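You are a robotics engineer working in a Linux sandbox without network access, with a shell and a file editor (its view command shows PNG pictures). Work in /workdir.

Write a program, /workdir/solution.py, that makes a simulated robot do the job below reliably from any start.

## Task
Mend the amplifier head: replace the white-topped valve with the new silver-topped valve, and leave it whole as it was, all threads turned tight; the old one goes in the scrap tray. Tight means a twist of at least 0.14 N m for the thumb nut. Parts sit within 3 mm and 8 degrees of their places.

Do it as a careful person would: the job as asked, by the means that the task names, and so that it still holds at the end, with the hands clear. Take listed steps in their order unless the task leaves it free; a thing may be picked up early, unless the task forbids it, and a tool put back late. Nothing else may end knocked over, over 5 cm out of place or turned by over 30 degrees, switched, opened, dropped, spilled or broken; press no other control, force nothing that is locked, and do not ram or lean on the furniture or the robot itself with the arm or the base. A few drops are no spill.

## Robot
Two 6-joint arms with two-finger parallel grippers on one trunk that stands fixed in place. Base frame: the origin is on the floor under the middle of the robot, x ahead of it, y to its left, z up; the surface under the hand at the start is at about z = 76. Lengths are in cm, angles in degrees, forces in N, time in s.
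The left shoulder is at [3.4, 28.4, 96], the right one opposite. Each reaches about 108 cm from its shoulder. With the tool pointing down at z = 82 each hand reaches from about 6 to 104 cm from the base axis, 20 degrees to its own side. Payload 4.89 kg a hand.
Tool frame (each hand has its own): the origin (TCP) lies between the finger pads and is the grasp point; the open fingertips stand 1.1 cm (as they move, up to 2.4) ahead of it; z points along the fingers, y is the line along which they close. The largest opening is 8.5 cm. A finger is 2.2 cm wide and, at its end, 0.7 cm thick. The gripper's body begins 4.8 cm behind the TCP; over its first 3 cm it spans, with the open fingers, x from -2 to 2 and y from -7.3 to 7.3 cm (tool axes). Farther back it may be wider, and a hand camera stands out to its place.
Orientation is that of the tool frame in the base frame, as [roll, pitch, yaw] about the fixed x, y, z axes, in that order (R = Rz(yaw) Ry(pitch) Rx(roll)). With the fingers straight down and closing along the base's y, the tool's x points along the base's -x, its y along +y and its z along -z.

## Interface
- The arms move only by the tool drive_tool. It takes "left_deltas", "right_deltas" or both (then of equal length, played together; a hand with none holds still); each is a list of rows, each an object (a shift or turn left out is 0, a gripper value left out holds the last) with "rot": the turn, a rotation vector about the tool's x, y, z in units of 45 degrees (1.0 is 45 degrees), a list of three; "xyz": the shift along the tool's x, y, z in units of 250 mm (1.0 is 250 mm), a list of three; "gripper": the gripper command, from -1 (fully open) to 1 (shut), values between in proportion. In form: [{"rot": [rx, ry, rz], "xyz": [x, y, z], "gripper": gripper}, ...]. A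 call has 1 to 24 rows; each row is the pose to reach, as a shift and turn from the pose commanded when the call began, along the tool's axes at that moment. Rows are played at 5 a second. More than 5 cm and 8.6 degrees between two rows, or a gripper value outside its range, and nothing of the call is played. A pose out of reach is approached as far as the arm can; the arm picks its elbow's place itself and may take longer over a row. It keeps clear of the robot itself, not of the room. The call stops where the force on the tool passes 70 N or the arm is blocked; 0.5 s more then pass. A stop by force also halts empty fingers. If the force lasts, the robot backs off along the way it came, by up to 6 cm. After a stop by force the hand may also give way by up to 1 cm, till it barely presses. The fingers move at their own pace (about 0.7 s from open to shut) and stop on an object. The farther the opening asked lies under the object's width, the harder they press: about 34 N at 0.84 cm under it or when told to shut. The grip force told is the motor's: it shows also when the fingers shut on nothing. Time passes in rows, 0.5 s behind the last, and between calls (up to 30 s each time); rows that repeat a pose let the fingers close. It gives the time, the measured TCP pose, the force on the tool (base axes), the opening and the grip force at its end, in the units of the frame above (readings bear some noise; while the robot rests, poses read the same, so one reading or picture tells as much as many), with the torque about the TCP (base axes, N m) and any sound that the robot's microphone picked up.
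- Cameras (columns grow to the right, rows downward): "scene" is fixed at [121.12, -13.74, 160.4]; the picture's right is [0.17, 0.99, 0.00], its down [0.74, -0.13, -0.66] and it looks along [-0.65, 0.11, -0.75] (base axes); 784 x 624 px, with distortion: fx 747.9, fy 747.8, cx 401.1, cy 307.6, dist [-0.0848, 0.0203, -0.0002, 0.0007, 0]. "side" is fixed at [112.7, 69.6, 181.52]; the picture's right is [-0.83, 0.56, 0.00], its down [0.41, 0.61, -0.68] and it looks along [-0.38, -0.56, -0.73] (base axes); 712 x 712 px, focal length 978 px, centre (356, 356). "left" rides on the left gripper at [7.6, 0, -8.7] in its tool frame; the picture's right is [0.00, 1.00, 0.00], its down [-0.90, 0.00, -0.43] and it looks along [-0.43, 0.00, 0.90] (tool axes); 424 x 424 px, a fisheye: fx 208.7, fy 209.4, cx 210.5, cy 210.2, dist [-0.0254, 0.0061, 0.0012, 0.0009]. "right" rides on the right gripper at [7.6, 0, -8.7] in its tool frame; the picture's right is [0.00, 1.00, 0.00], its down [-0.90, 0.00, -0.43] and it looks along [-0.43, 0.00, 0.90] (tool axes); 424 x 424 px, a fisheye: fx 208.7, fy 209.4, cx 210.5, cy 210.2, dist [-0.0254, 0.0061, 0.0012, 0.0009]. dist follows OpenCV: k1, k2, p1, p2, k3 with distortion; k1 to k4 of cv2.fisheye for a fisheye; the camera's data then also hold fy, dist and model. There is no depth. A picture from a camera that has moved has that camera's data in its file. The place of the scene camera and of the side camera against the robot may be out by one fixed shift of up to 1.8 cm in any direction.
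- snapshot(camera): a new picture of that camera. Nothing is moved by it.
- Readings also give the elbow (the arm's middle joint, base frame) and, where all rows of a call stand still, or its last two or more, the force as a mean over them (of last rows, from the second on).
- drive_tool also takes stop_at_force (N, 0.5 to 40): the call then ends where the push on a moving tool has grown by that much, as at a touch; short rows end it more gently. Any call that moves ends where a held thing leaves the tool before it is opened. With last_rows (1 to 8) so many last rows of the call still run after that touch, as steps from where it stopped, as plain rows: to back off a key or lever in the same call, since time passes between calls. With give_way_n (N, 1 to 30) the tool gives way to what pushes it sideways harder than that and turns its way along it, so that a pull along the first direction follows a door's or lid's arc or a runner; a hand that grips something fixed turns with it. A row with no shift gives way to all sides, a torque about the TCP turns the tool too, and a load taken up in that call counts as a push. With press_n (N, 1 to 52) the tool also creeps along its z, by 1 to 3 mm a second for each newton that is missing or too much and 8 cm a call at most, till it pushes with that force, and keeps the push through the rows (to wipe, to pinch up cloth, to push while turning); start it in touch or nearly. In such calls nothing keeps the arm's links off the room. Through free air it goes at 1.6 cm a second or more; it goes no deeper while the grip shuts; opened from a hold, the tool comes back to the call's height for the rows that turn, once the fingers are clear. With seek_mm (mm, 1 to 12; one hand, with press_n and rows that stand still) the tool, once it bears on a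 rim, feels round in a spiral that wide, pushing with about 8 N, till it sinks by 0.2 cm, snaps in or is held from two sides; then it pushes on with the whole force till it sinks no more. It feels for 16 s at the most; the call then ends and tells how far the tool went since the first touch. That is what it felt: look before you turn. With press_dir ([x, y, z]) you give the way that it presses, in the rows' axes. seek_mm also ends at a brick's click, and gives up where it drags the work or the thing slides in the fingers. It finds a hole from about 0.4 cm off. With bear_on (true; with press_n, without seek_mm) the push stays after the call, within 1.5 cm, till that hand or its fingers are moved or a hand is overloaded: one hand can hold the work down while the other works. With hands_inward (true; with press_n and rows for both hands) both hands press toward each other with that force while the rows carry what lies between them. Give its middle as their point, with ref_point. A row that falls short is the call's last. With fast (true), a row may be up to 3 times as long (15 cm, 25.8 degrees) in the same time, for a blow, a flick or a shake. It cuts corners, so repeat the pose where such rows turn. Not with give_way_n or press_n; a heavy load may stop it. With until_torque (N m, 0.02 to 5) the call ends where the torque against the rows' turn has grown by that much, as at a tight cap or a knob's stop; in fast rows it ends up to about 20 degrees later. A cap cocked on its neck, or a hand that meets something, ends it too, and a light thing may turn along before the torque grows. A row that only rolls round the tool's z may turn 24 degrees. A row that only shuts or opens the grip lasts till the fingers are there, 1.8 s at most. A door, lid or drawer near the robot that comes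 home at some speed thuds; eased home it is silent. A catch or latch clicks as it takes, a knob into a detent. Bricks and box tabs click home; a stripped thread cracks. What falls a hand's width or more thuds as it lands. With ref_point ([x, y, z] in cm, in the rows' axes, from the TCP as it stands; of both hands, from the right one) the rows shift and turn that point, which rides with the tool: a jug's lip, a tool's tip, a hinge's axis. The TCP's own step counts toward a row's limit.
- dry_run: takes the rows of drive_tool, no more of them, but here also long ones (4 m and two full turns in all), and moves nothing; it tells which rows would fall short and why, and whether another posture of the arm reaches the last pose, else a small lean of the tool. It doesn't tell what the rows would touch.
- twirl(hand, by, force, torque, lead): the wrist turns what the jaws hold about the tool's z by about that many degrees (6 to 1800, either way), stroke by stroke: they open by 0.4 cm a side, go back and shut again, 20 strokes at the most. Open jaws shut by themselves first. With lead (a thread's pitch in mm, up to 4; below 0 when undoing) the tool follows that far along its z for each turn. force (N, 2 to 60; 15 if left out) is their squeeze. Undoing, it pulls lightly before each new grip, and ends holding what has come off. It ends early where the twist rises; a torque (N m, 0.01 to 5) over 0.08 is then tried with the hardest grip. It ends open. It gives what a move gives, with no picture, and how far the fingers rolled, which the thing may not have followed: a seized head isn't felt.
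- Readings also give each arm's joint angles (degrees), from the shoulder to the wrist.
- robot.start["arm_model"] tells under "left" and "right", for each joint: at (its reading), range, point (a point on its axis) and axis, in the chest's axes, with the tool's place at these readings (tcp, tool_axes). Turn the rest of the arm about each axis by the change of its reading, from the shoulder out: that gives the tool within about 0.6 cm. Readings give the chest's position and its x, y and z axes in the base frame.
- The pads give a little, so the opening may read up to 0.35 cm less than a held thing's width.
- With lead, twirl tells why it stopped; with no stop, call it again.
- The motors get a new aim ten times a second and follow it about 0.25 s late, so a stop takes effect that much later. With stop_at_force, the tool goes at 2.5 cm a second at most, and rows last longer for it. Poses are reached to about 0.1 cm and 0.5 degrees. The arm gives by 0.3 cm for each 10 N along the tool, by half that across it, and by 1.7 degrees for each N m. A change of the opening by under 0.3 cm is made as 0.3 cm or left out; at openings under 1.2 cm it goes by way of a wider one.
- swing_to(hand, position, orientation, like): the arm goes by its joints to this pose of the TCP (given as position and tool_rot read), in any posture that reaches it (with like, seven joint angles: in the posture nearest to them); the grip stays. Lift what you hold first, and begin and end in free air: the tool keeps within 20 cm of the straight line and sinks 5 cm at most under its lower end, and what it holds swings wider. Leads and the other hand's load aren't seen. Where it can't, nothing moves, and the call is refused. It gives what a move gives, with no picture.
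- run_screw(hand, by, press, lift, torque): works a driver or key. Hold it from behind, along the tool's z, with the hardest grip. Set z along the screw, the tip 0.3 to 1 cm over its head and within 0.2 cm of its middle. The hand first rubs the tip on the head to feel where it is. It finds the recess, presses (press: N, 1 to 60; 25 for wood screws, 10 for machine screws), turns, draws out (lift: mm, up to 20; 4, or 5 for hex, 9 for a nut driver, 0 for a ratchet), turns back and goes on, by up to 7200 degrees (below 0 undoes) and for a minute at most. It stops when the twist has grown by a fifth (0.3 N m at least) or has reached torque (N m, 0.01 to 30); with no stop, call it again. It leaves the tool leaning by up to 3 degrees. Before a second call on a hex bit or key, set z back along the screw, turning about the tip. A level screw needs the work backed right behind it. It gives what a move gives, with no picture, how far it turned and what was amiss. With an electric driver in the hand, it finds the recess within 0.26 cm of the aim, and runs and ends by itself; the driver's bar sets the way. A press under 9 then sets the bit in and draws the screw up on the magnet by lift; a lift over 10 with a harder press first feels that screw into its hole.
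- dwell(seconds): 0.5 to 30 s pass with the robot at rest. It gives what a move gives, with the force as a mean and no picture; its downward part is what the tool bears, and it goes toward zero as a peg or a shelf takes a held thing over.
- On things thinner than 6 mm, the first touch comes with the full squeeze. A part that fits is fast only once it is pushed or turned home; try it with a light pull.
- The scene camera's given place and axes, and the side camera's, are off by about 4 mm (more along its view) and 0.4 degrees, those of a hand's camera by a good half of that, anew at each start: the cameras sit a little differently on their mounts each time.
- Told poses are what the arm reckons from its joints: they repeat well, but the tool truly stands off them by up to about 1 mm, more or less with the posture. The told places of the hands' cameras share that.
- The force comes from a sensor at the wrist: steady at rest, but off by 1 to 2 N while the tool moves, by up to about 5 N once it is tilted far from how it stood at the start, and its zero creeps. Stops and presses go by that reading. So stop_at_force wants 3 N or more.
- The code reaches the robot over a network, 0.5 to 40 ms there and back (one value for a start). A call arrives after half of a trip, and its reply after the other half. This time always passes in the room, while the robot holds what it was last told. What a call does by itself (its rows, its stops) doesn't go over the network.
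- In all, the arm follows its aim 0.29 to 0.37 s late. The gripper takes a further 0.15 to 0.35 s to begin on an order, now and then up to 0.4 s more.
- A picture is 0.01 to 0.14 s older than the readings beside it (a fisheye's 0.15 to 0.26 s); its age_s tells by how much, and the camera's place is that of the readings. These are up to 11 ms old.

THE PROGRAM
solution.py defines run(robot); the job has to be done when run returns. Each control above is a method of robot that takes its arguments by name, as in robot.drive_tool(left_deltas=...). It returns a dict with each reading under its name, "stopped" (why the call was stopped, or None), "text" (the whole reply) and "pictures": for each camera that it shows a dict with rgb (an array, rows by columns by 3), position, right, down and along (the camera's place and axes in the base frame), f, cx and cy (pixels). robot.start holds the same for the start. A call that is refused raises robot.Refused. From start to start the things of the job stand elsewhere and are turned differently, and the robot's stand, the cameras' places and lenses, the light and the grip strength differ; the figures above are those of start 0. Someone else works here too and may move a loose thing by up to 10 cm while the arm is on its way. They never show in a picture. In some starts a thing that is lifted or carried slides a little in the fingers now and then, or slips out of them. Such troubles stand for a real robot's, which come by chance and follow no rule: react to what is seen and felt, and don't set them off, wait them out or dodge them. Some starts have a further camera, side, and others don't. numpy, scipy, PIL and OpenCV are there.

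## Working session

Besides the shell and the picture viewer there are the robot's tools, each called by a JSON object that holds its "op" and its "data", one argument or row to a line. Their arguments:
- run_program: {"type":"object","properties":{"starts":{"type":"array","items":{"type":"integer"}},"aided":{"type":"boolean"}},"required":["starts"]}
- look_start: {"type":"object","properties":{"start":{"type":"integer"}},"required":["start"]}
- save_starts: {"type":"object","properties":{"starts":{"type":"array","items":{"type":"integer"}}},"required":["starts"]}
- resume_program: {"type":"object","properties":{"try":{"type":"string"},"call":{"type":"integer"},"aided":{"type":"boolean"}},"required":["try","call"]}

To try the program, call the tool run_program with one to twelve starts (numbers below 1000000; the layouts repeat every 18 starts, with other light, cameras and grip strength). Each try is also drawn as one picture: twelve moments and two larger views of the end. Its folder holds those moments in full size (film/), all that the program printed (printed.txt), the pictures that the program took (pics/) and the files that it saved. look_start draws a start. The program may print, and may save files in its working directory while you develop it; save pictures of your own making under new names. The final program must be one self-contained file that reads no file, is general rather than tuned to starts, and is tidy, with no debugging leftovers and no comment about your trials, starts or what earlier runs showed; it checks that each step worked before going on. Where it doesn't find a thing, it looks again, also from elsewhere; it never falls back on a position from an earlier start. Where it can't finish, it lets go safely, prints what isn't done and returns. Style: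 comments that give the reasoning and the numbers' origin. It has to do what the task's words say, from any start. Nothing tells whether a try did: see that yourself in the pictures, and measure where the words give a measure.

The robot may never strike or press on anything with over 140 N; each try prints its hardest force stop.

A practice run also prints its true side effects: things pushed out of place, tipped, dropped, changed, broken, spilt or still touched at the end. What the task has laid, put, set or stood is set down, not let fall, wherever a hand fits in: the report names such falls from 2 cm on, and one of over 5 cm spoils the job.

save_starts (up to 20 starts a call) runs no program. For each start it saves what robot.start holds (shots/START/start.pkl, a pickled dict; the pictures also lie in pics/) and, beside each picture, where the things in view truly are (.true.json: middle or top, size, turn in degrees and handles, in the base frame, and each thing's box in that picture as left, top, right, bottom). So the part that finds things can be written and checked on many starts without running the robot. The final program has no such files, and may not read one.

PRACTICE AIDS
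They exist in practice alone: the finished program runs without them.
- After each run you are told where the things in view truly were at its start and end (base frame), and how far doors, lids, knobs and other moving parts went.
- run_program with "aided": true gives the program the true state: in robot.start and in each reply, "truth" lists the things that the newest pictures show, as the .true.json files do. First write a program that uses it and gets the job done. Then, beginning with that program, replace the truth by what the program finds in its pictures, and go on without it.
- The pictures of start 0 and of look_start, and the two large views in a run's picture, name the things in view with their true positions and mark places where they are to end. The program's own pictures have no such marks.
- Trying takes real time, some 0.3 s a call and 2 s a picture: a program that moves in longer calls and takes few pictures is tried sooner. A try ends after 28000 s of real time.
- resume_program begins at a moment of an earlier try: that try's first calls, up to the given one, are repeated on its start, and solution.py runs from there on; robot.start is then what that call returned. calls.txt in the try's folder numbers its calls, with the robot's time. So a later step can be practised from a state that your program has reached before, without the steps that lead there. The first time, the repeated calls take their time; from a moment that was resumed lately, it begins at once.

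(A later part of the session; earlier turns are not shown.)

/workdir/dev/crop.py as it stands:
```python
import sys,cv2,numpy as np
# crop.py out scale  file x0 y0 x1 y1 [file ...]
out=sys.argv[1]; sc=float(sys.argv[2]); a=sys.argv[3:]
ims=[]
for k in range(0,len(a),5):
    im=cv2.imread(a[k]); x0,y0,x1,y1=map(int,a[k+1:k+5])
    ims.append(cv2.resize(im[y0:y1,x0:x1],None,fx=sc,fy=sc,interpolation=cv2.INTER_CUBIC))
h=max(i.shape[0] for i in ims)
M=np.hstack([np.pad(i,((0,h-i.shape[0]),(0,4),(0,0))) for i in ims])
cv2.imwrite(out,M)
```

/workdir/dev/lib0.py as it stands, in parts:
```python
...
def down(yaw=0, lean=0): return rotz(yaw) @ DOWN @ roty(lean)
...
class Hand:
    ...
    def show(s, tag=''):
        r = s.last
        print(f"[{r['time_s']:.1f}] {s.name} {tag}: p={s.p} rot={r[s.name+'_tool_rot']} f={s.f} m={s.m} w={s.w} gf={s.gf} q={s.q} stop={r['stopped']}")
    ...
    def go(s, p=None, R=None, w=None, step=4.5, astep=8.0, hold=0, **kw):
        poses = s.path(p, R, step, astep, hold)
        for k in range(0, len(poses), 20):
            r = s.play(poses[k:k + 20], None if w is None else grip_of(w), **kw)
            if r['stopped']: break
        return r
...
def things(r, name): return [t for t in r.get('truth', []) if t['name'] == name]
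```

{"op": "resume_program", "data": {
  "try": "009_start0",
  "call": 257,
  "aided": true
}}

```text
start 0: the program ran to its end; ended at 726 s after 39 calls; force stops 0; side effects: none; picture: runs/011_start0/film.png
truly, at the start (base frame, cm): valve cage middle [73.5, 0.0, 85.0], turned -90.0 degrees; silver-topped valve middle [73.5, 2.2, 84.2], turned -90.0 degrees; silver-topped valve middle [75.7, 27.7, 77.5], turned -65.0 degrees; thumb nut middle [73.5, 5.4, 89.5], turned -90.0 degrees; thumb nut middle [73.5, -5.4, 89.5], turned -90.0 degrees; white-topped valve middle [73.5, -2.2, 84.2], turned -90.0 degrees; scrap top [73.6, -27.0, 76.4], turned -98.0 degrees; scrap tray middle [73.6, -27.0, 77.4], turned -98.0 degrees; valve holder middle [74.7, 22.4, 77.0], turned -80.0 degrees; amp head middle [72.8, 0.0, 83.1], turned -90.0 degrees; cross screwdriver middle [90.0, -26.0, 77.5], turned -82.0 degrees
truly, at the end (base frame, cm): valve cage middle [73.5, 0.1, 85.2], turned -90.0 degrees; silver-topped valve middle [73.5, 2.2, 84.2], turned -90.0 degrees; silver-topped valve middle [73.5, -2.2, 84.2], turned -166.0 degrees; thumb nut middle [60.1, -17.1, 76.5], turned 91.0 degrees; thumb nut middle [60.1, -12.0, 76.5], turned -90.0 degrees; white-topped valve middle [73.7, -27.0, 80.4], turned -90.0 degrees; scrap top [73.6, -27.0, 76.4], turned -98.0 degrees; amp head middle [72.8, 0.0, 83.1], turned -90.0 degrees; valve holder middle [75.1, 19.9, 77.0], turned -80.0 degrees; sanding block middle [92.0, -3.0, 77.3], turned -20.0 degrees; scrap tray middle [73.6, -27.0, 77.4], turned -98.0 degrees; rosewood blank middle [102.0, 10.0, 76.3], turned -87.0 degrees; cross screwdriver middle [90.0, -26.0, 77.5], turned -82.0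 degrees; buffing cloth middle [95.3, 37.8, 76.3], its own corners [[84.6, 47.4, 76.3], [85.4, 27.7, 76.3], [105.3, 28.5, 76.3], [104.5, 48.2, 76.3]], 100% lying open; brass control plate middle [106.0, -10.0, 76.1], turned -70.0 degrees; flat screwdriver middle [95.5, -26.0, 77.5], turned -86.0 degrees
=[73.36 -0.03 88.97] rot=[-179.8, 0.0, -90.1] f=[ 1.8  5.1 -2.9] m=[ 0.06  0.07 -0.01] w=5.55 gf=33.1 q=[22.2, 46.5, 0.0, 61.5, 108.2, 90.1, -67.7] stop=None
[700.9] right    down: p=[73.36 -0.03 88.86] rot=[-179.8, -0.1, -90.1] f=[ 0.9  2.4 -3. ] m=[0.16 0.09 0.  ] w=5.55 gf=33.3 q=[22.2, 46.6, 0.0, 61.5, 108.2, 90.2, -67.7] stop=stopped in row 5 (right hand): the force on the tool changed by as much as was asked; the commanded pose now lies on the row's line, as far along as the tool got
    [([73.4, -0.1, 85.5], -90.0, 0, [81.5, 89.5])]
[702.8] right at (0.1, -0.2): p=[73.46 -0.04 88.97] rot=[-179.8, 0.0, -90.1] f=[ 0.3  5.5 -2.8] m=[ 0.09  0.1  -0.01] w=5.55 gf=33.0 q=[22.2, 46.7, 0.0, 61.1, 108.0, 90.1, -67.7] stop=None
[704.6] right    down: p=[73.51 -0.04 88.66] rot=[-179.8, -0.1, -90.1] f=[ 0.7  2.1 -2.4] m=[ 0.14  0.07 -0.01] w=5.55 gf=33.2 q=[22.2, 46.9, 0.0, 61.2, 108.3, 90.1, -67.7] stop=stopped in row 7 (right hand): the force on the tool changed by as much as was asked; the commanded pose now lies on the row's line, as far along as the tool got
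    [([73.6, -0.1, 85.3], -90.0, 0, [81.3, 89.3])]
[706.5] right at (0.2, -0.1): p=[73.52 -0.04 88.95] rot=[-179.9, -0.1, -90.0] f=[-4.   2.7 -2.4] m=[0.05 0.13 0.  ] w=5.55 gf=33.4 q=[22.2, 46.8, 0.0, 60.9, 107.8, 90.1, -67.8] stop=None
[708.1] right    down: p=[73.53 -0.06 88.77] rot=[-179.9, -0.1, -90.0] f=[-1.7  3.2 -3.5] m=[0.03 0.08 0.02] w=5.55 gf=33.0 q=[22.2, 46.9, 0.0, 61.1, 108.0, 90.1, -67.8] stop=stopped in row 5 (right hand): the force on the tool changed by as much as was asked; the commanded pose now lies on the row's line, as far along as the tool got
    [([73.6, -0.1, 85.4], -90.0, 0, [81.4, 89.4])]
[710.0] right at (0, 0.2): p=[73.52  0.11 88.94] rot=[-179.9, -0.2, -90.0] f=[-5.1 -2.1 -1.8] m=[ 0.13 -0.02  0.02] w=5.55 gf=32.8 q=[22.3, 47.0, 0.0, 60.6, 107.7, 90.2, -67.6] stop=None
[711.3] right    down: p=[73.53  0.12 88.81] rot=[-179.9, -0.1, -90.0] f=[-3.6  0.3 -2.1] m=[ 0.05 -0.01  0.01] w=5.55 gf=33.1 q=[22.3, 47.0, 0.0, 60.8, 107.9, 90.1, -67.7] stop=stopped in row 4 (right hand): the force on the tool changed by as much as was asked; the commanded pose now lies on the row's line, as far along as the tool got
    [([73.6, 0.1, 85.4], -90.0, 0, [81.4, 89.4])]
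[725.8] left : p=[68.49  7.96 84.54] rot=[-179.8, 54.9, 179.9] f=[ 4.   0.2 -1. ] m=[0.05 0.19 0.  ] w=0.0 gf=19.4 q=[24.3, 45.1, 0.0, 109.7, 207.2, 109.4, 14.5] stop=None
    [([73.5, 0.1, 85.2], -90.0, 0, [81.2, 89.3])]
```

```bash
cd /workdir; cat > dev/short.sh <<'E'
#!/bin/bash
sed 's/ m=\[[^]]*\]//; s/ q=\[[^]]*\]//; s/stop=stopped in row [0-9]* ([a-z]* hand): \(.\{20\}\).*/STOP \1/; s/ stop=None//' | cut -c1-170
E
chmod +x dev/short.sh; cat runs/011_start0/printed.txt | dev/short.sh; python3 dev/crop.py dev/c1.png 3 $(ls runs/011_start0/pics/*left.png | tail -1) 0 60 424 330
```

```text
[684.4] right at (0, -0.1): p=[73.46  0.03 88.94] rot=[-179.8, -0.1, -90.1] f=[-0.8  0.2 -1.4] w=5.55 gf=33.7
[686.7] right    down: p=[73.51  0.06 88.39] rot=[-179.9, -0.1, -90.1] f=[ 0.4 -0.9  0.7] w=5.55 gf=33.1 STOP the force on the too
    [([73.6, 0.0, 85.0], -90.0, 0, [81.0, 89.0])]
[688.6] right at (0, -0.2): p=[73.44 -0.06 88.99] rot=[-179.8, -0.1, -90.1] f=[-0.1  2.  -1.9] w=5.55 gf=33.0
[690.3] right    down: p=[73.5  -0.02 88.65] rot=[-179.8, -0.1, -90.1] f=[ 0.6 -0.1  0.4] w=5.55 gf=33.5 STOP the force on the too
    [([73.6, -0.1, 85.3], -90.0, 0, [81.2, 89.3])]
[692.2] right at (0, -0.3): p=[73.47 -0.06 88.93] rot=[-179.8, 0.0, -90.1] f=[ 0.9  5.7 -2.7] w=5.55 gf=32.6
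[693.9] right    down: p=[73.43 -0.03 88.71] rot=[-179.8, 0.0, -90.1] f=[-0.5  1.8 -2. ] w=5.55 gf=32.8 STOP the force on the too
    [([73.5, -0.1, 85.3], -90.0, 0, [81.3, 89.3])]
[695.7] right at (-0.1, -0.2): p=[73.47 -0.02 88.91] rot=[-179.8, 0.0, -90.1] f=[ 1.   5.3 -2.8] w=5.55 gf=33.4
[697.5] right    down: p=[73.39 -0.04 88.7 ] rot=[-179.8, -0.1, -90.1] f=[ 0.2  2.5 -2.7] w=5.55 gf=33.2 STOP the force on the too
    [([73.5, -0.1, 85.3], -90.0, 0, [81.3, 89.3])]
[699.4] right at (-0.2, -0.1): p=[73.36 -0.03 88.97] rot=[-179.8, 0.0, -90.1] f=[ 1.8  5.1 -2.9] w=5.55 gf=33.1
[700.9] right    down: p=[73.36 -0.03 88.86] rot=[-179.8, -0.1, -90.1] f=[ 0.9  2.4 -3. ] w=5.55 gf=33.3 STOP the force on the too
    [([73.4, -0.1, 85.5], -90.0, 0, [81.5, 89.5])]
[702.8] right at (0.1, -0.2): p=[73.46 -0.04 88.97] rot=[-179.8, 0.0, -90.1] f=[ 0.3  5.5 -2.8] w=5.55 gf=33.0
[704.6] right    down: p=[73.51 -0.04 88.66] rot=[-179.8, -0.1, -90.1] f=[ 0.7  2.1 -2.4] w=5.55 gf=33.2 STOP the force on the too
    [([73.6, -0.1, 85.3], -90.0, 0, [81.3, 89.3])]
[706.5] right at (0.2, -0.1): p=[73.52 -0.04 88.95] rot=[-179.9, -0.1, -90.0] f=[-4.   2.7 -2.4] w=5.55 gf=33.4
[708.1] right    down: p=[73.53 -0.06 88.77] rot=[-179.9, -0.1, -90.0] f=[-1.7  3.2 -3.5] w=5.55 gf=33.0 STOP the force on the too
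    [([73.6, -0.1, 85.4], -90.0, 0, [81.4, 89.4])]
[710.0] right at (0, 0.2): p=[73.52  0.11 88.94] rot=[-179.9, -0.2, -90.0] f=[-5.1 -2.1 -1.8] w=5.55 gf=32.8
[711.3] right    down: p=[73.53  0.12 88.81] rot=[-179.9, -0.1, -90.0] f=[-3.6  0.3 -2.1] w=5.55 gf=33.1 STOP the force on the too
    [([73.6, 0.1, 85.4], -90.0, 0, [81.4, 89.4])]
[725.8] left : p=[68.49  7.96 84.54] rot=[-179.8, 54.9, 179.9] f=[ 4.   0.2 -1. ] w=0.0 gf=19.4
    [([73.5, 0.1, 85.2], -90.0, 0, [81.2, 89.3])]
```

View /workdir/dev/c1.png

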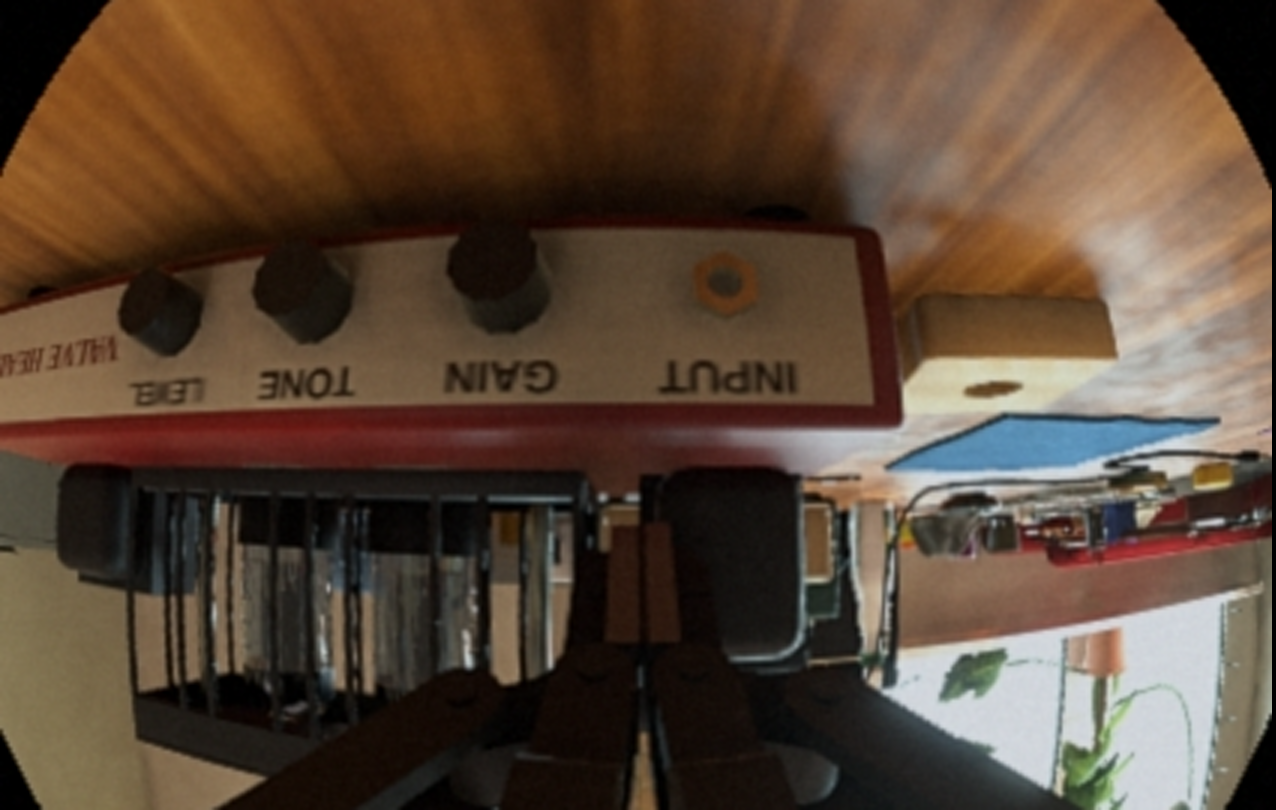

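```bash
cd /workdir; cat > dev/e9.py <<'E'
import os
def run(robot):
    np.set_printoptions(precision=2, suppress=True, linewidth=200)
    t0=time.time()
    L, R = Hand(robot, 'left'), Hand(robot, 'right')
    ax, ay, _ = things(robot.start,'valve cage')[0]['centre']
    data=[]
    def shot(H, tag):
        r=robot.snapshot(camera=H.name); data.append(dict(tag=tag, hand=H.name, pic=r['pictures'][H.name], p=H.p.copy(), R=H.R.copy(), w=H.w, truth=r['truth']))
        if H.last['stopped']: H.show(tag)
        return r
    L.go([48,45,110], down(0))
    for H,s in ((R,-1),(L,1)):
        H.go([ax-6,ay+s*32,102], down(0), hold=2); shot(H,'B')
        H.go([ax-3,ay+s*17,102], down(0), hold=2); r=shot(H,'A')
        H.go([ax-2,ay+s*5.4,97], down(0), hold=2); shot(H,'amp')
        for yaw in (0,-75,-150,0,75,130):
            H.go([ax,ay+s*5.4,93.5], down(-s*yaw), hold=2)
            if yaw or not data[-1]['tag'].startswith('nut'): shot(H,f'nut{yaw}')
        H.go([ax-2,ay+s*5.4,98], down(0))
        if s>0:
            v=[t for t in things(r,'silver-topped valve') if t['tilt']>45][0]['centre']
            H.go([v[0]+2,v[1],98]); H.go([v[0]+2,v[1],89], hold=2); shot(H,'valve')
            H.go([v[0],v[1]-3,89], down(-90), hold=2); shot(H,'valve')
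        H.go(H.cp+[0,0,10]); H.go([48,s*45,110], down(0))
    pickle.dump(dict(start=robot.start, data=data), open('views.pkl','wb'))
    print('real', time.time()-t0, t0, os.getcwd())
E
cat dev/lib0.py dev/e9.py > solution.py
```

```text
(no output)
```

{"op": "run_program", "data": {
  "starts": [0,1,2,3,4,5,6,7,8,9,10,11],
  "aided": true
}}

```text
start 0: the program ran to its end; ended at 74 s after 48 calls; force stops 0; side effects: none; picture: runs/012_start0/film.png
truly, at the start (base frame, cm): valve cage middle [73.5, 0.0, 85.0], turned -90.0 degrees; silver-topped valve middle [73.5, 2.2, 84.2], turned -90.0 degrees; silver-topped valve middle [75.7, 27.7, 77.5], turned -65.0 degrees; thumb nut middle [73.5, 5.4, 89.5], turned -90.0 degrees; thumb nut middle [73.5, -5.4, 89.5], turned -90.0 degrees; white-topped valve middle [73.5, -2.2, 84.2], turned -90.0 degrees; scrap top [73.6, -27.0, 76.4], turned -98.0 degrees; scrap tray middle [73.6, -27.0, 77.4], turned -98.0 degrees; valve holder middle [74.7, 22.4, 77.0], turned -80.0 degrees; amp head middle [72.8, 0.0, 83.1], turned -90.0 degrees; cross screwdriver middle [90.0, -26.0, 77.5], turned -82.0 degrees
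truly, at the end (base frame, cm): valve cage middle [73.5, 0.0, 85.0], turned -90.0 degrees; silver-topped valve middle [73.5, 2.2, 84.2], turned -90.0 degrees; silver-topped valve middle [75.7, 27.7, 77.5], turned -65.0 degrees; thumb nut middle [73.5, 5.4, 89.5], turned -90.0 degrees; thumb nut middle [73.5, -5.4, 89.5], turned -90.0 degrees; white-topped valve middle [73.5, -2.2, 84.2], turned -90.0 degrees; scrap top [73.6, -27.0, 76.4], turned -98.0 degrees
real 58.91677927970886 1798131157.0018852 /workdir/runs/012_start0

start 1: the program ran to its end; ended at 74 s after 48 calls; force stops 0; side effects: none; picture: runs/012_start1/film.png
truly, at the start (base frame, cm): valve cage middle [83.5, 5.0, 85.0], turned -90.0 degrees; silver-topped valve middle [83.5, 7.2, 84.2], turned -90.0 degrees; silver-topped valve middle [70.3, 24.6, 77.6], turned -163.0 degrees; thumb nut middle [83.5, 10.4, 89.5], turned -90.0 degrees; thumb nut middle [83.5, -0.4, 89.5], turned -90.0 degrees; white-topped valve middle [83.5, 2.8, 84.2], turned -90.0 degrees; scrap top [83.7, -19.8, 76.4], turned -55.0 degrees
truly, at the end (base frame, cm): valve cage middle [83.5, 5.0, 85.0], turned -90.0 degrees; silver-topped valve middle [83.5, 7.2, 84.2], turned -90.0 degrees; silver-topped valve middle [70.3, 24.6, 77.6], turned -163.0 degrees; thumb nut middle [83.5, 10.4, 89.5], turned -90.0 degrees; thumb nut middle [83.5, -0.4, 89.5], turned -90.0 degrees; white-topped valve middle [83.5, 2.8, 84.2], turned -90.0 degrees; scrap top [83.7, -19.8, 76.4], turned -55.0 degrees
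real 65.73853635787964 1798131079.4361124 /workdir/runs/012_start1

start 2: the program ran to its end; ended at 74 s after 48 calls; force stops 0; side effects: none; picture: runs/012_start2/film.png
truly, at the start (base frame, cm): valve cage middle [78.5, -5.0, 85.0], turned -90.0 degrees; silver-topped valve middle [78.5, -2.8, 84.2], turned -90.0 degrees; silver-topped valve middle [73.7, 17.5, 77.5], turned -52.0 degrees; thumb nut middle [78.5, 0.4, 89.5], turned -90.0 degrees; thumb nut middle [78.5, -10.4, 89.5], turned -90.0 degrees; white-topped valve middle [78.5, -7.2, 84.2], turned -90.0 degrees; scrap top [79.1, -32.6, 76.4], turned -128.0 degrees; valve holder middle [67.4, 20.8, 77.0], turned -76.0 degrees; scrap tray middle [79.1, -32.6, 77.4], turned -128.0 degrees; cross screwdriver middle [95.0, -31.0, 77.5], turned -82.0 degrees
truly, at the end (base frame, cm): valve cage middle [78.5, -5.0, 85.0], turned -90.0 degrees; silver-topped valve middle [78.5, -2.8, 84.2], turned -90.0 degrees; silver-topped valve middle [73.7, 17.5, 77.5], turned -52.0 degrees; thumb nut middle [78.5, 0.4, 89.5], turned -90.0 degrees; thumb nut middle [78.5, -10.4, 89.5], turned -90.0 degrees; white-topped valve middle [78.5, -7.2, 84.2], turned -90.0 degrees; scrap top [79.1, -32.6, 76.4], turned -128.0 degrees
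real 72.07626914978027 1798131117.2187512 /workdir/runs/012_start2

start 3: the program ran to its end; ended at 71 s after 48 calls; force stops 0; side effects: none; picture: runs/012_start3/film.png
truly, at the start (base frame, cm): valve cage middle [68.5, -5.0, 85.0], turned -90.0 degrees; silver-topped valve middle [68.5, -2.8, 84.2], turned -90.0 degrees; silver-topped valve middle [69.5, 27.1, 77.6], turned 137.0 degrees; thumb nut middle [68.5, 0.4, 89.5], turned -90.0 degrees; thumb nut middle [68.5, -10.4, 89.5], turned -90.0 degrees; white-topped valve middle [68.5, -7.2, 84.2], turned -90.0 degrees; scrap top [71.0, -32.5, 76.4], turned -73.0 degrees; scrap tray middle [71.0, -32.5, 77.4], turned -73.0 degrees; valve holder middle [69.0, 18.5, 77.0], turned -90.0 degrees; cross screwdriver middle [85.0, -31.0, 77.5], turned -82.0 degrees; amp head middle [67.8, -5.0, 83.1], turned -90.0 degrees; flat screwdriver middle [90.5, -31.0, 77.5], turned -86.0 degrees
truly, at the end (base frame, cm): valve cage middle [68.5, -5.0, 85.0], turned -90.0 degrees; silver-topped valve middle [68.5, -2.8, 84.2], turned -90.0 degrees; silver-topped valve middle [69.5, 27.1, 77.6], turned 137.0 degrees; thumb nut middle [68.5, 0.4, 89.5], turned -90.0 degrees; thumb nut middle [68.5, -10.4, 89.5], turned -90.0 degrees; white-topped valve middle [68.5, -7.2, 84.2], turned -90.0 degrees; scrap top [71.0, -32.5, 76.4], turned -73.0 degrees; scrap tray middle [71.0, -32.5, 77.4], turned -73.0 degrees
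real 68.3826253414154 1798131121.2594316 /workdir/runs/012_start3

start 4: the program ran to its end; ended at 74 s after 48 calls; force stops 0; side effects: none; picture: runs/012_start4/film.png
truly, at the start (base frame, cm): valve cage middle [53.5, 0.0, 85.0], turned -90.0 degrees; silver-topped valve middle [53.5, 2.2, 84.2], turned -90.0 degrees; silver-topped valve middle [58.0, 30.4, 77.6], turned -127.0 degrees; thumb nut middle [53.5, 5.4, 89.5], turned -90.0 degrees; thumb nut middle [53.5, -5.4, 89.5], turned -90.0 degrees; white-topped valve middle [53.5, -2.2, 84.2], turned -90.0 degrees; scrap top [48.2, -28.1, 76.4], turned -63.0 degrees; valve holder middle [54.0, 23.5, 77.0], turned -90.0 degrees; amp head middle [52.8, 0.0, 83.1], turned -90.0 degrees; scrap tray middle [48.2, -28.1, 77.4], turned -63.0 degrees; cross screwdriver middle [70.0, -26.0, 77.5], turned -82.0 degrees; buffing cloth middle [75.3, 37.8, 76.3], its own corners [[64.6, 47.5, 76.3], [65.4, 27.8, 76.3], [85.3, 28.5, 76.3], [84.5, 48.2, 76.3]], 100% lying open
truly, at the end (base frame, cm): valve cage middle [53.5, 0.0, 85.0], turned -90.0 degrees; silver-topped valve middle [53.5, 2.2, 84.2], turned -90.0 degrees; silver-topped valve middle [58.0, 30.4, 77.6], turned -127.0 degrees; thumb nut middle [53.5, 5.4, 89.5], turned -90.0 degrees; thumb nut middle [53.5, -5.4, 89.5], turned -90.0 degrees; white-topped valve middle [53.5, -2.2, 84.2], turned -90.0 degrees; scrap top [48.2, -28.1, 76.4], turned -63.0 degrees; scrap tray middle [48.2, -28.1, 77.4], turned -63.0 degrees; valve holder middle [54.0, 23.5, 77.0], turned -90.0 degrees; guitar pick middle [68.1, 60.8, 76.1], turned 60.0 degrees; buffing cloth middle [75.3, 37.8, 76.3], its own corners [[64.6, 47.5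, 76.3], [65.4, 27.8, 76.3], [85.3, 28.5, 76.3], [84.5, 48.2, 76.3]], 100% lying open; cross screwdriver middle [70.0, -26.0, 77.5], turned -82.0 degrees
real 64.85177111625671 1798131079.0281763 /workdir/runs/012_start4

start 5: the program ran to its end; ended at 75 s after 48 calls; force stops 0; side effects: none; picture: runs/012_start5/film.png
truly, at the start (base frame, cm): valve cage middle [73.5, 0.0, 85.0], turned -90.0 degrees; silver-topped valve middle [73.5, 2.2, 84.2], turned -90.0 degrees; silver-topped valve middle [74.0, 32.5, 77.5], turned -36.0 degrees; thumb nut middle [73.5, 5.4, 89.5], turned -90.0 degrees; thumb nut middle [73.5, -5.4, 89.5], turned -90.0 degrees; white-topped valve middle [73.5, -2.2, 84.2], turned -90.0 degrees; scrap top [66.3, -24.6, 76.4], turned -115.0 degrees; valve holder middle [74.0, 23.5, 77.0], turned -90.0 degrees; scrap tray middle [66.3, -24.6, 77.4], turned -115.0 degrees; amp head middle [72.8, 0.0, 83.1], turned -90.0 degrees
truly, at the end (base frame, cm): valve cage middle [73.5, 0.0, 85.0], turned -90.0 degrees; silver-topped valve middle [73.5, 2.2, 84.2], turned -90.0 degrees; silver-topped valve middle [74.0, 32.5, 77.5], turned -36.0 degrees; thumb nut middle [73.5, 5.4, 89.5], turned -90.0 degrees; thumb nut middle [73.5, -5.4, 89.5], turned -90.0 degrees; white-topped valve middle [73.5, -2.2, 84.2], turned -90.0 degrees; scrap top [66.3, -24.6, 76.4], turned -115.0 degrees; scrap tray middle [66.3, -24.6, 77.4], turned -115.0 degrees
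real 65.4429075717926 1798131079.9353738 /workdir/runs/012_start5

start 6: the program ran to its end; ended at 73 s after 48 calls; force stops 0; side effects: none; picture: runs/012_start6/film.png
truly, at the start (base frame, cm): valve cage middle [63.5, 0.0, 85.0], turned -90.0 degrees; silver-topped valve middle [63.5, 2.2, 84.2], turned -90.0 degrees; silver-topped valve middle [70.0, 29.0, 77.6], turned -145.0 degrees; thumb nut middle [63.5, 5.4, 89.5], turned -90.0 degrees; thumb nut middle [63.5, -5.4, 89.5], turned -90.0 degrees; white-topped valve middle [63.5, -2.2, 84.2], turned -90.0 degrees; scrap top [55.8, -26.4, 76.4], turned -74.0 degrees; valve holder middle [64.0, 23.5, 77.0], turned -90.0 degrees; scrap tray middle [55.8, -26.4, 77.4], turned -74.0 degrees; amp head middle [62.8, 0.0, 83.1], turned -90.0 degrees; cross screwdriver middle [80.0, -26.0, 77.5], turned -82.0 degrees; flat screwdriver middle [85.5, -26.0, 77.5], turned -86.0 degrees
truly, at the end (base frame, cm): valve cage middle [63.5, 0.0, 85.0], turned -90.0 degrees; silver-topped valve middle [63.5, 2.2, 84.2], turned -90.0 degrees; silver-topped valve middle [70.0, 29.0, 77.6], turned -145.0 degrees; thumb nut middle [63.5, 5.4, 89.5], turned -90.0 degrees; thumb nut middle [63.5, -5.4, 89.5], turned -90.0 degrees; white-topped valve middle [63.5, -2.2, 84.2], turned -90.0 degrees; scrap top [55.8, -26.4, 76.4], turned -74.0 degrees; scrap tray middle [55.8, -26.4, 77.4], turned -74.0 degrees; valve holder middle [64.0, 23.5, 77.0], turned -90.0 degrees
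real 58.59639644622803 1798131159.25884 /workdir/runs/012_start6

start 7: the program ran to its end; ended at 73 s after 48 calls; force stops 0; side effects: none; picture: runs/012_start7/film.png
truly, at the start (base frame, cm): valve cage middle [63.5, 0.0, 85.0], turned -90.0 degrees; silver-topped valve middle [63.5, 2.2, 84.2], turned -90.0 degrees; silver-topped valve middle [53.4, 23.0, 77.5], turned 172.0 degrees; thumb nut middle [63.5, 5.4, 89.5], turned -90.0 degrees; thumb nut middle [63.5, -5.4, 89.5], turned -90.0 degrees; white-topped valve middle [63.5, -2.2, 84.2], turned -90.0 degrees; scrap top [69.6, -28.9, 76.4], turned -87.0 degrees; valve holder middle [59.8, 26.5, 77.0], turned -95.0 degrees; amp head middle [62.8, 0.0, 83.1], turned -90.0 degrees
truly, at the end (base frame, cm): valve cage middle [63.5, 0.0, 85.0], turned -90.0 degrees; silver-topped valve middle [63.5, 2.2, 84.2], turned -90.0 degrees; silver-topped valve middle [53.4, 23.0, 77.5], turned 172.0 degrees; thumb nut middle [63.5, 5.4, 89.5], turned -90.0 degrees; thumb nut middle [63.5, -5.4, 89.5], turned -90.0 degrees; white-topped valve middle [63.5, -2.2, 84.2], turned -90.0 degrees; scrap top [69.6, -28.9, 76.4], turned -87.0 degrees; valve holder middle [59.8, 26.5, 77.0], turned -95.0 degrees; scrap tray middle [69.6, -28.9, 77.4], turned -87.0 degrees
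real 69.20161962509155 1798131121.6076405 /workdir/runs/012_start7

start 8: the program ran to its end; ended at 74 s after 48 calls; force stops 0; side effects: none; picture: runs/012_start8/film.png
truly, at the start (base frame, cm): valve cage middle [78.5, -5.0, 85.0], turned -90.0 degrees; silver-topped valve middle [78.5, -2.8, 84.2], turned -90.0 degrees; silver-topped valve middle [70.6, 14.4, 77.6], turned 157.0 degrees; thumb nut middle [78.5, 0.4, 89.5], turned -90.0 degrees; thumb nut middle [78.5, -10.4, 89.5], turned -90.0 degrees; white-topped valve middle [78.5, -7.2, 84.2], turned -90.0 degrees; scrap top [77.0, -31.3, 76.4], turned -71.0 degrees
truly, at the end (base frame, cm): valve cage middle [78.5, -5.0, 85.0], turned -90.0 degrees; silver-topped valve middle [78.5, -2.8, 84.2], turned -90.0 degrees; silver-topped valve middle [70.6, 14.4, 77.6], turned 157.0 degrees; thumb nut middle [78.5, 0.4, 89.5], turned -90.0 degrees; thumb nut middle [78.5, -10.4, 89.5], turned -90.0 degrees; white-topped valve middle [78.5, -7.2, 84.2], turned -90.0 degrees; scrap top [77.0, -31.3, 76.4], turned -71.0 degrees
real 69.43193531036377 1798131121.4697087 /workdir/runs/012_start8

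start 9: the program ran to its end; ended at 75 s after 48 calls; force stops 0; side effects: none; picture: runs/012_start9/film.png
truly, at the start (base frame, cm): valve cage middle [78.5, -5.0, 85.0], turned -90.0 degrees; silver-topped valve middle [78.5, -2.8, 84.2], turned -90.0 degrees; silver-topped valve middle [84.1, 20.7, 77.6], turned -179.0 degrees; thumb nut middle [78.5, 0.4, 89.5], turned -90.0 degrees; thumb nut middle [78.5, -10.4, 89.5], turned -90.0 degrees; white-topped valve middle [78.5, -7.2, 84.2], turned -90.0 degrees; scrap top [82.9, -27.8, 76.4], turned -88.0 degrees; valve holder middle [76.7, 15.4, 77.0], turned -110.0 degrees
truly, at the end (base frame, cm): valve cage middle [78.5, -5.0, 85.0], turned -90.0 degrees; silver-topped valve middle [78.5, -2.8, 84.2], turned -90.0 degrees; silver-topped valve middle [84.1, 20.7, 77.6], turned -179.0 degrees; thumb nut middle [78.5, 0.4, 89.5], turned -90.0 degrees; thumb nut middle [78.5, -10.4, 89.5], turned -90.0 degrees; white-topped valve middle [78.5, -7.2, 84.2], turned -90.0 degrees; scrap top [82.9, -27.8, 76.4], turned -88.0 degrees
real 59.560224294662476 1798131160.1858852 /workdir/runs/012_start9

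start 10: the program ran to its end; ended at 73 s after 48 calls; force stops 0; side effects: none; picture: runs/012_start10/film.png
truly, at the start (base frame, cm): valve cage middle [78.5, 5.0, 85.0], turned -90.0 degrees; silver-topped valve middle [78.5, 7.2, 84.2], turned -90.0 degrees; silver-topped valve middle [80.9, 25.4, 77.5], turned -171.0 degrees; thumb nut middle [78.5, 10.4, 89.5], turned -90.0 degrees; thumb nut middle [78.5, -0.4, 89.5], turned -90.0 degrees; white-topped valve middle [78.5, 2.8, 84.2], turned -90.0 degrees; scrap top [75.5, -22.1, 76.4], turned -87.0 degrees; scrap tray middle [75.5, -22.1, 77.4], turned -87.0 degrees; amp head middle [77.8, 5.0, 83.1], turned -90.0 degrees
truly, at the end (base frame, cm): valve cage middle [78.5, 5.0, 85.0], turned -90.0 degrees; silver-topped valve middle [78.5, 7.2, 84.2], turned -90.0 degrees; silver-topped valve middle [80.9, 25.4, 77.5], turned -171.0 degrees; thumb nut middle [78.5, 10.4, 89.5], turned -90.0 degrees; thumb nut middle [78.5, -0.4, 89.5], turned -90.0 degrees; white-topped valve middle [78.5, 2.8, 84.2], turned -90.0 degrees; scrap top [75.5, -22.1, 76.4], turned -87.0 degrees
real 59.0252571105957 1798131160.5804403 /workdir/runs/012_start10

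start 11: the program ran to its end; ended at 75 s after 48 calls; force stops 0; side effects: none; picture: runs/012_start11/film.png
truly, at the start (base frame, cm): valve cage middle [83.5, -5.0, 85.0], turned -90.0 degrees; silver-topped valve middle [83.5, -2.8, 84.2], turned -90.0 degrees; silver-topped valve middle [75.3, 17.6, 77.5], turned -165.0 degrees; thumb nut middle [83.5, 0.4, 89.5], turned -90.0 degrees; thumb nut middle [83.5, -10.4, 89.5], turned -90.0 degrees; white-topped valve middle [83.5, -7.2, 84.2], turned -90.0 degrees; scrap top [88.7, -31.6, 76.4], turned -81.0 degrees; amp head middle [82.8, -5.0, 83.1], turned -90.0 degrees
truly, at the end (base frame, cm): valve cage middle [83.5, -5.0, 85.0], turned -90.0 degrees; silver-topped valve middle [83.5, -2.8, 84.2], turned -90.0 degrees; silver-topped valve middle [75.3, 17.6, 77.5], turned -165.0 degrees; thumb nut middle [83.5, 0.4, 89.5], turned -90.0 degrees; thumb nut middle [83.5, -10.4, 89.5], turned -90.0 degrees; white-topped valve middle [83.5, -7.2, 84.2], turned -90.0 degrees; scrap top [88.7, -31.6, 76.4], turned -81.0 degrees
real 66.5713837146759 1798131078.659987 /workdir/runs/012_start11
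```

```bash
cd /workdir; ls; ls dev runs | head -100; cat dev/lib0.py; cat dev/e9.py; nproc; free -g
```

```text
dev
pics
runs
shots
solution.py
start0
dev:
c1.png
c2.png
crop.py
e1.py
e2.py
e3.py
e4.py
e5.py
e6.py
e7.py
e8.py
e9.py
lib0.py
ls.py
m1.png
m2.png
mont.py
short.sh

runs:
002_start0
003_start0
004_start0
005_start0
006_start0
007_start0
008_start0
009_start0
010_start0
011_start0
012_start0
012_start1
012_start10
012_start11
012_start2
012_start3
012_start4
012_start5
012_start6
012_start7
012_start8
012_start9
import numpy as np, cv2, pickle, time
from scipy.spatial.transform import Rotation as Rot

def rpy(r): return Rot.from_euler('xyz', r, degrees=True).as_matrix()
def rotz(a): return Rot.from_euler('z', a, degrees=True).as_matrix()
def roty(a): return Rot.from_euler('y', a, degrees=True).as_matrix()
def rotx(a): return Rot.from_euler('x', a, degrees=True).as_matrix()
DOWN = np.diag([-1., 1., -1.])
def down(yaw=0, lean=0): return rotz(yaw) @ DOWN @ roty(lean)
def grip_of(w): return float(np.clip(1 - 2 * w / 8.5, -1, 1))

class Hand:
    def __init__(s, robot, name):
        s.robot, s.name = robot, name
        s.take(robot.start); s.sync()
    def take(s, r):
        n = s.name; s.last = r
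        s.p = np.array(r[n + '_position'], float); s.R = rpy(r[n + '_tool_rot'])
        s.f = np.array(r[n + '_contact_force'], float); s.m = np.array(r[n + '_moment'], float)
        s.w = r[n + '_width']; s.gf = r[n + '_grasp_force']; s.q = r[n + '_joint angles']
        return r
    def sync(s): s.cp, s.cR = s.p.copy(), s.R.copy()
    def show(s, tag=''):
        r = s.last
        print(f"[{r['time_s']:.1f}] {s.name} {tag}: p={s.p} rot={r[s.name+'_tool_rot']} f={s.f} m={s.m} w={s.w} gf={s.gf} q={s.q} stop={r['stopped']}")
    def rows(s, poses, grip=None):
        out = []
        for p, R in poses:
            row = {'xyz': (s.cR.T @ (p - s.cp) / 25).tolist(), 'rot': (Rot.from_matrix(s.cR.T @ R).as_rotvec(degrees=True) / 45).tolist()}
            if grip is not None: row['gripper'] = grip
            out.append(row)
        return out
    def play(s, poses, grip=None, **kw):
        r = s.take(s.robot.drive_tool(**{s.name + '_deltas': s.rows(poses, grip)}, **kw))
        if r['stopped'] or 'press_n' in kw or 'give_way_n' in kw: s.sync()
        else: s.cp, s.cR = np.array(poses[-1][0], float), poses[-1][1].copy()
        return r
    def path(s, p, R, step=4.5, astep=8.0, hold=0):
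        p = s.cp if p is None else np.array(p, float); R = s.cR if R is None else R
        rv = Rot.from_matrix(s.cR.T @ R).as_rotvec()
        n = max(1, int(np.ceil(max(np.linalg.norm(p - s.cp) / step, np.degrees(np.linalg.norm(rv)) / astep))))
        return [(s.cp + (p - s.cp) * k / n, s.cR @ Rot.from_rotvec(rv * k / n).as_matrix()) for k in range(1, n + 1)] + [(p, R)] * hold
    def go(s, p=None, R=None, w=None, step=4.5, astep=8.0, hold=0, **kw):
        poses = s.path(p, R, step, astep, hold)
        for k in range(0, len(poses), 20):
            r = s.play(poses[k:k + 20], None if w is None else grip_of(w), **kw)
            if r['stopped']: break
        return r
    def grip(s, w, n=1):
        return s.play([(s.cp, s.cR)] * n, grip_of(w))
    def snap(s):
        r = s.take(s.robot.snapshot(camera=s.name)) 
        return r['pictures'][s.name]

def things(r, name): return [t for t in r.get('truth', []) if t['name'] == name]
import os
def run(robot):
    np.set_printoptions(precision=2, suppress=True, linewidth=200)
    t0=time.time()
    L, R = Hand(robot, 'left'), Hand(robot, 'right')
    ax, ay, _ = things(robot.start,'valve cage')[0]['centre']
    data=[]
    def shot(H, tag):
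        r=robot.snapshot(camera=H.name); data.append(dict(tag=tag, hand=H.name, pic=r['pictures'][H.name], p=H.p.copy(), R=H.R.copy(), w=H.w, truth=r['truth']))
        if H.last['stopped']: H.show(tag)
        return r
    L.go([48,45,110], down(0))
    for H,s in ((R,-1),(L,1)):
        H.go([ax-6,ay+s*32,102], down(0), hold=2); shot(H,'B')
        H.go([ax-3,ay+s*17,102], down(0), hold=2); r=shot(H,'A')
        H.go([ax-2,ay+s*5.4,97], down(0), hold=2); shot(H,'amp')
        for yaw in (0,-75,-150,0,75,130):
            H.go([ax,ay+s*5.4,93.5], down(-s*yaw), hold=2)
            if yaw or not data[-1]['tag'].startswith('nut'): shot(H,f'nut{yaw}')
        H.go([ax-2,ay+s*5.4,98], down(0))
        if s>0:
            v=[t for t in things(r,'silver-topped valve') if t['tilt']>45][0]['centre']
            H.go([v[0]+2,v[1],98]); H.go([v[0]+2,v[1],89], hold=2); shot(H,'valve')
            H.go([v[0],v[1]-3,89], down(-90), hold=2); shot(H,'valve')
        H.go(H.cp+[0,0,10]); H.go([48,s*45,110], down(0))
    pickle.dump(dict(start=robot.start, data=data), open('views.pkl','wb'))
    print('real', time.time()-t0, t0, os.getcwd())
2
               total        used        free      shared  buff/cache   available
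Mem:               3           0           3           0           0           3
Swap:              0           0           0
```

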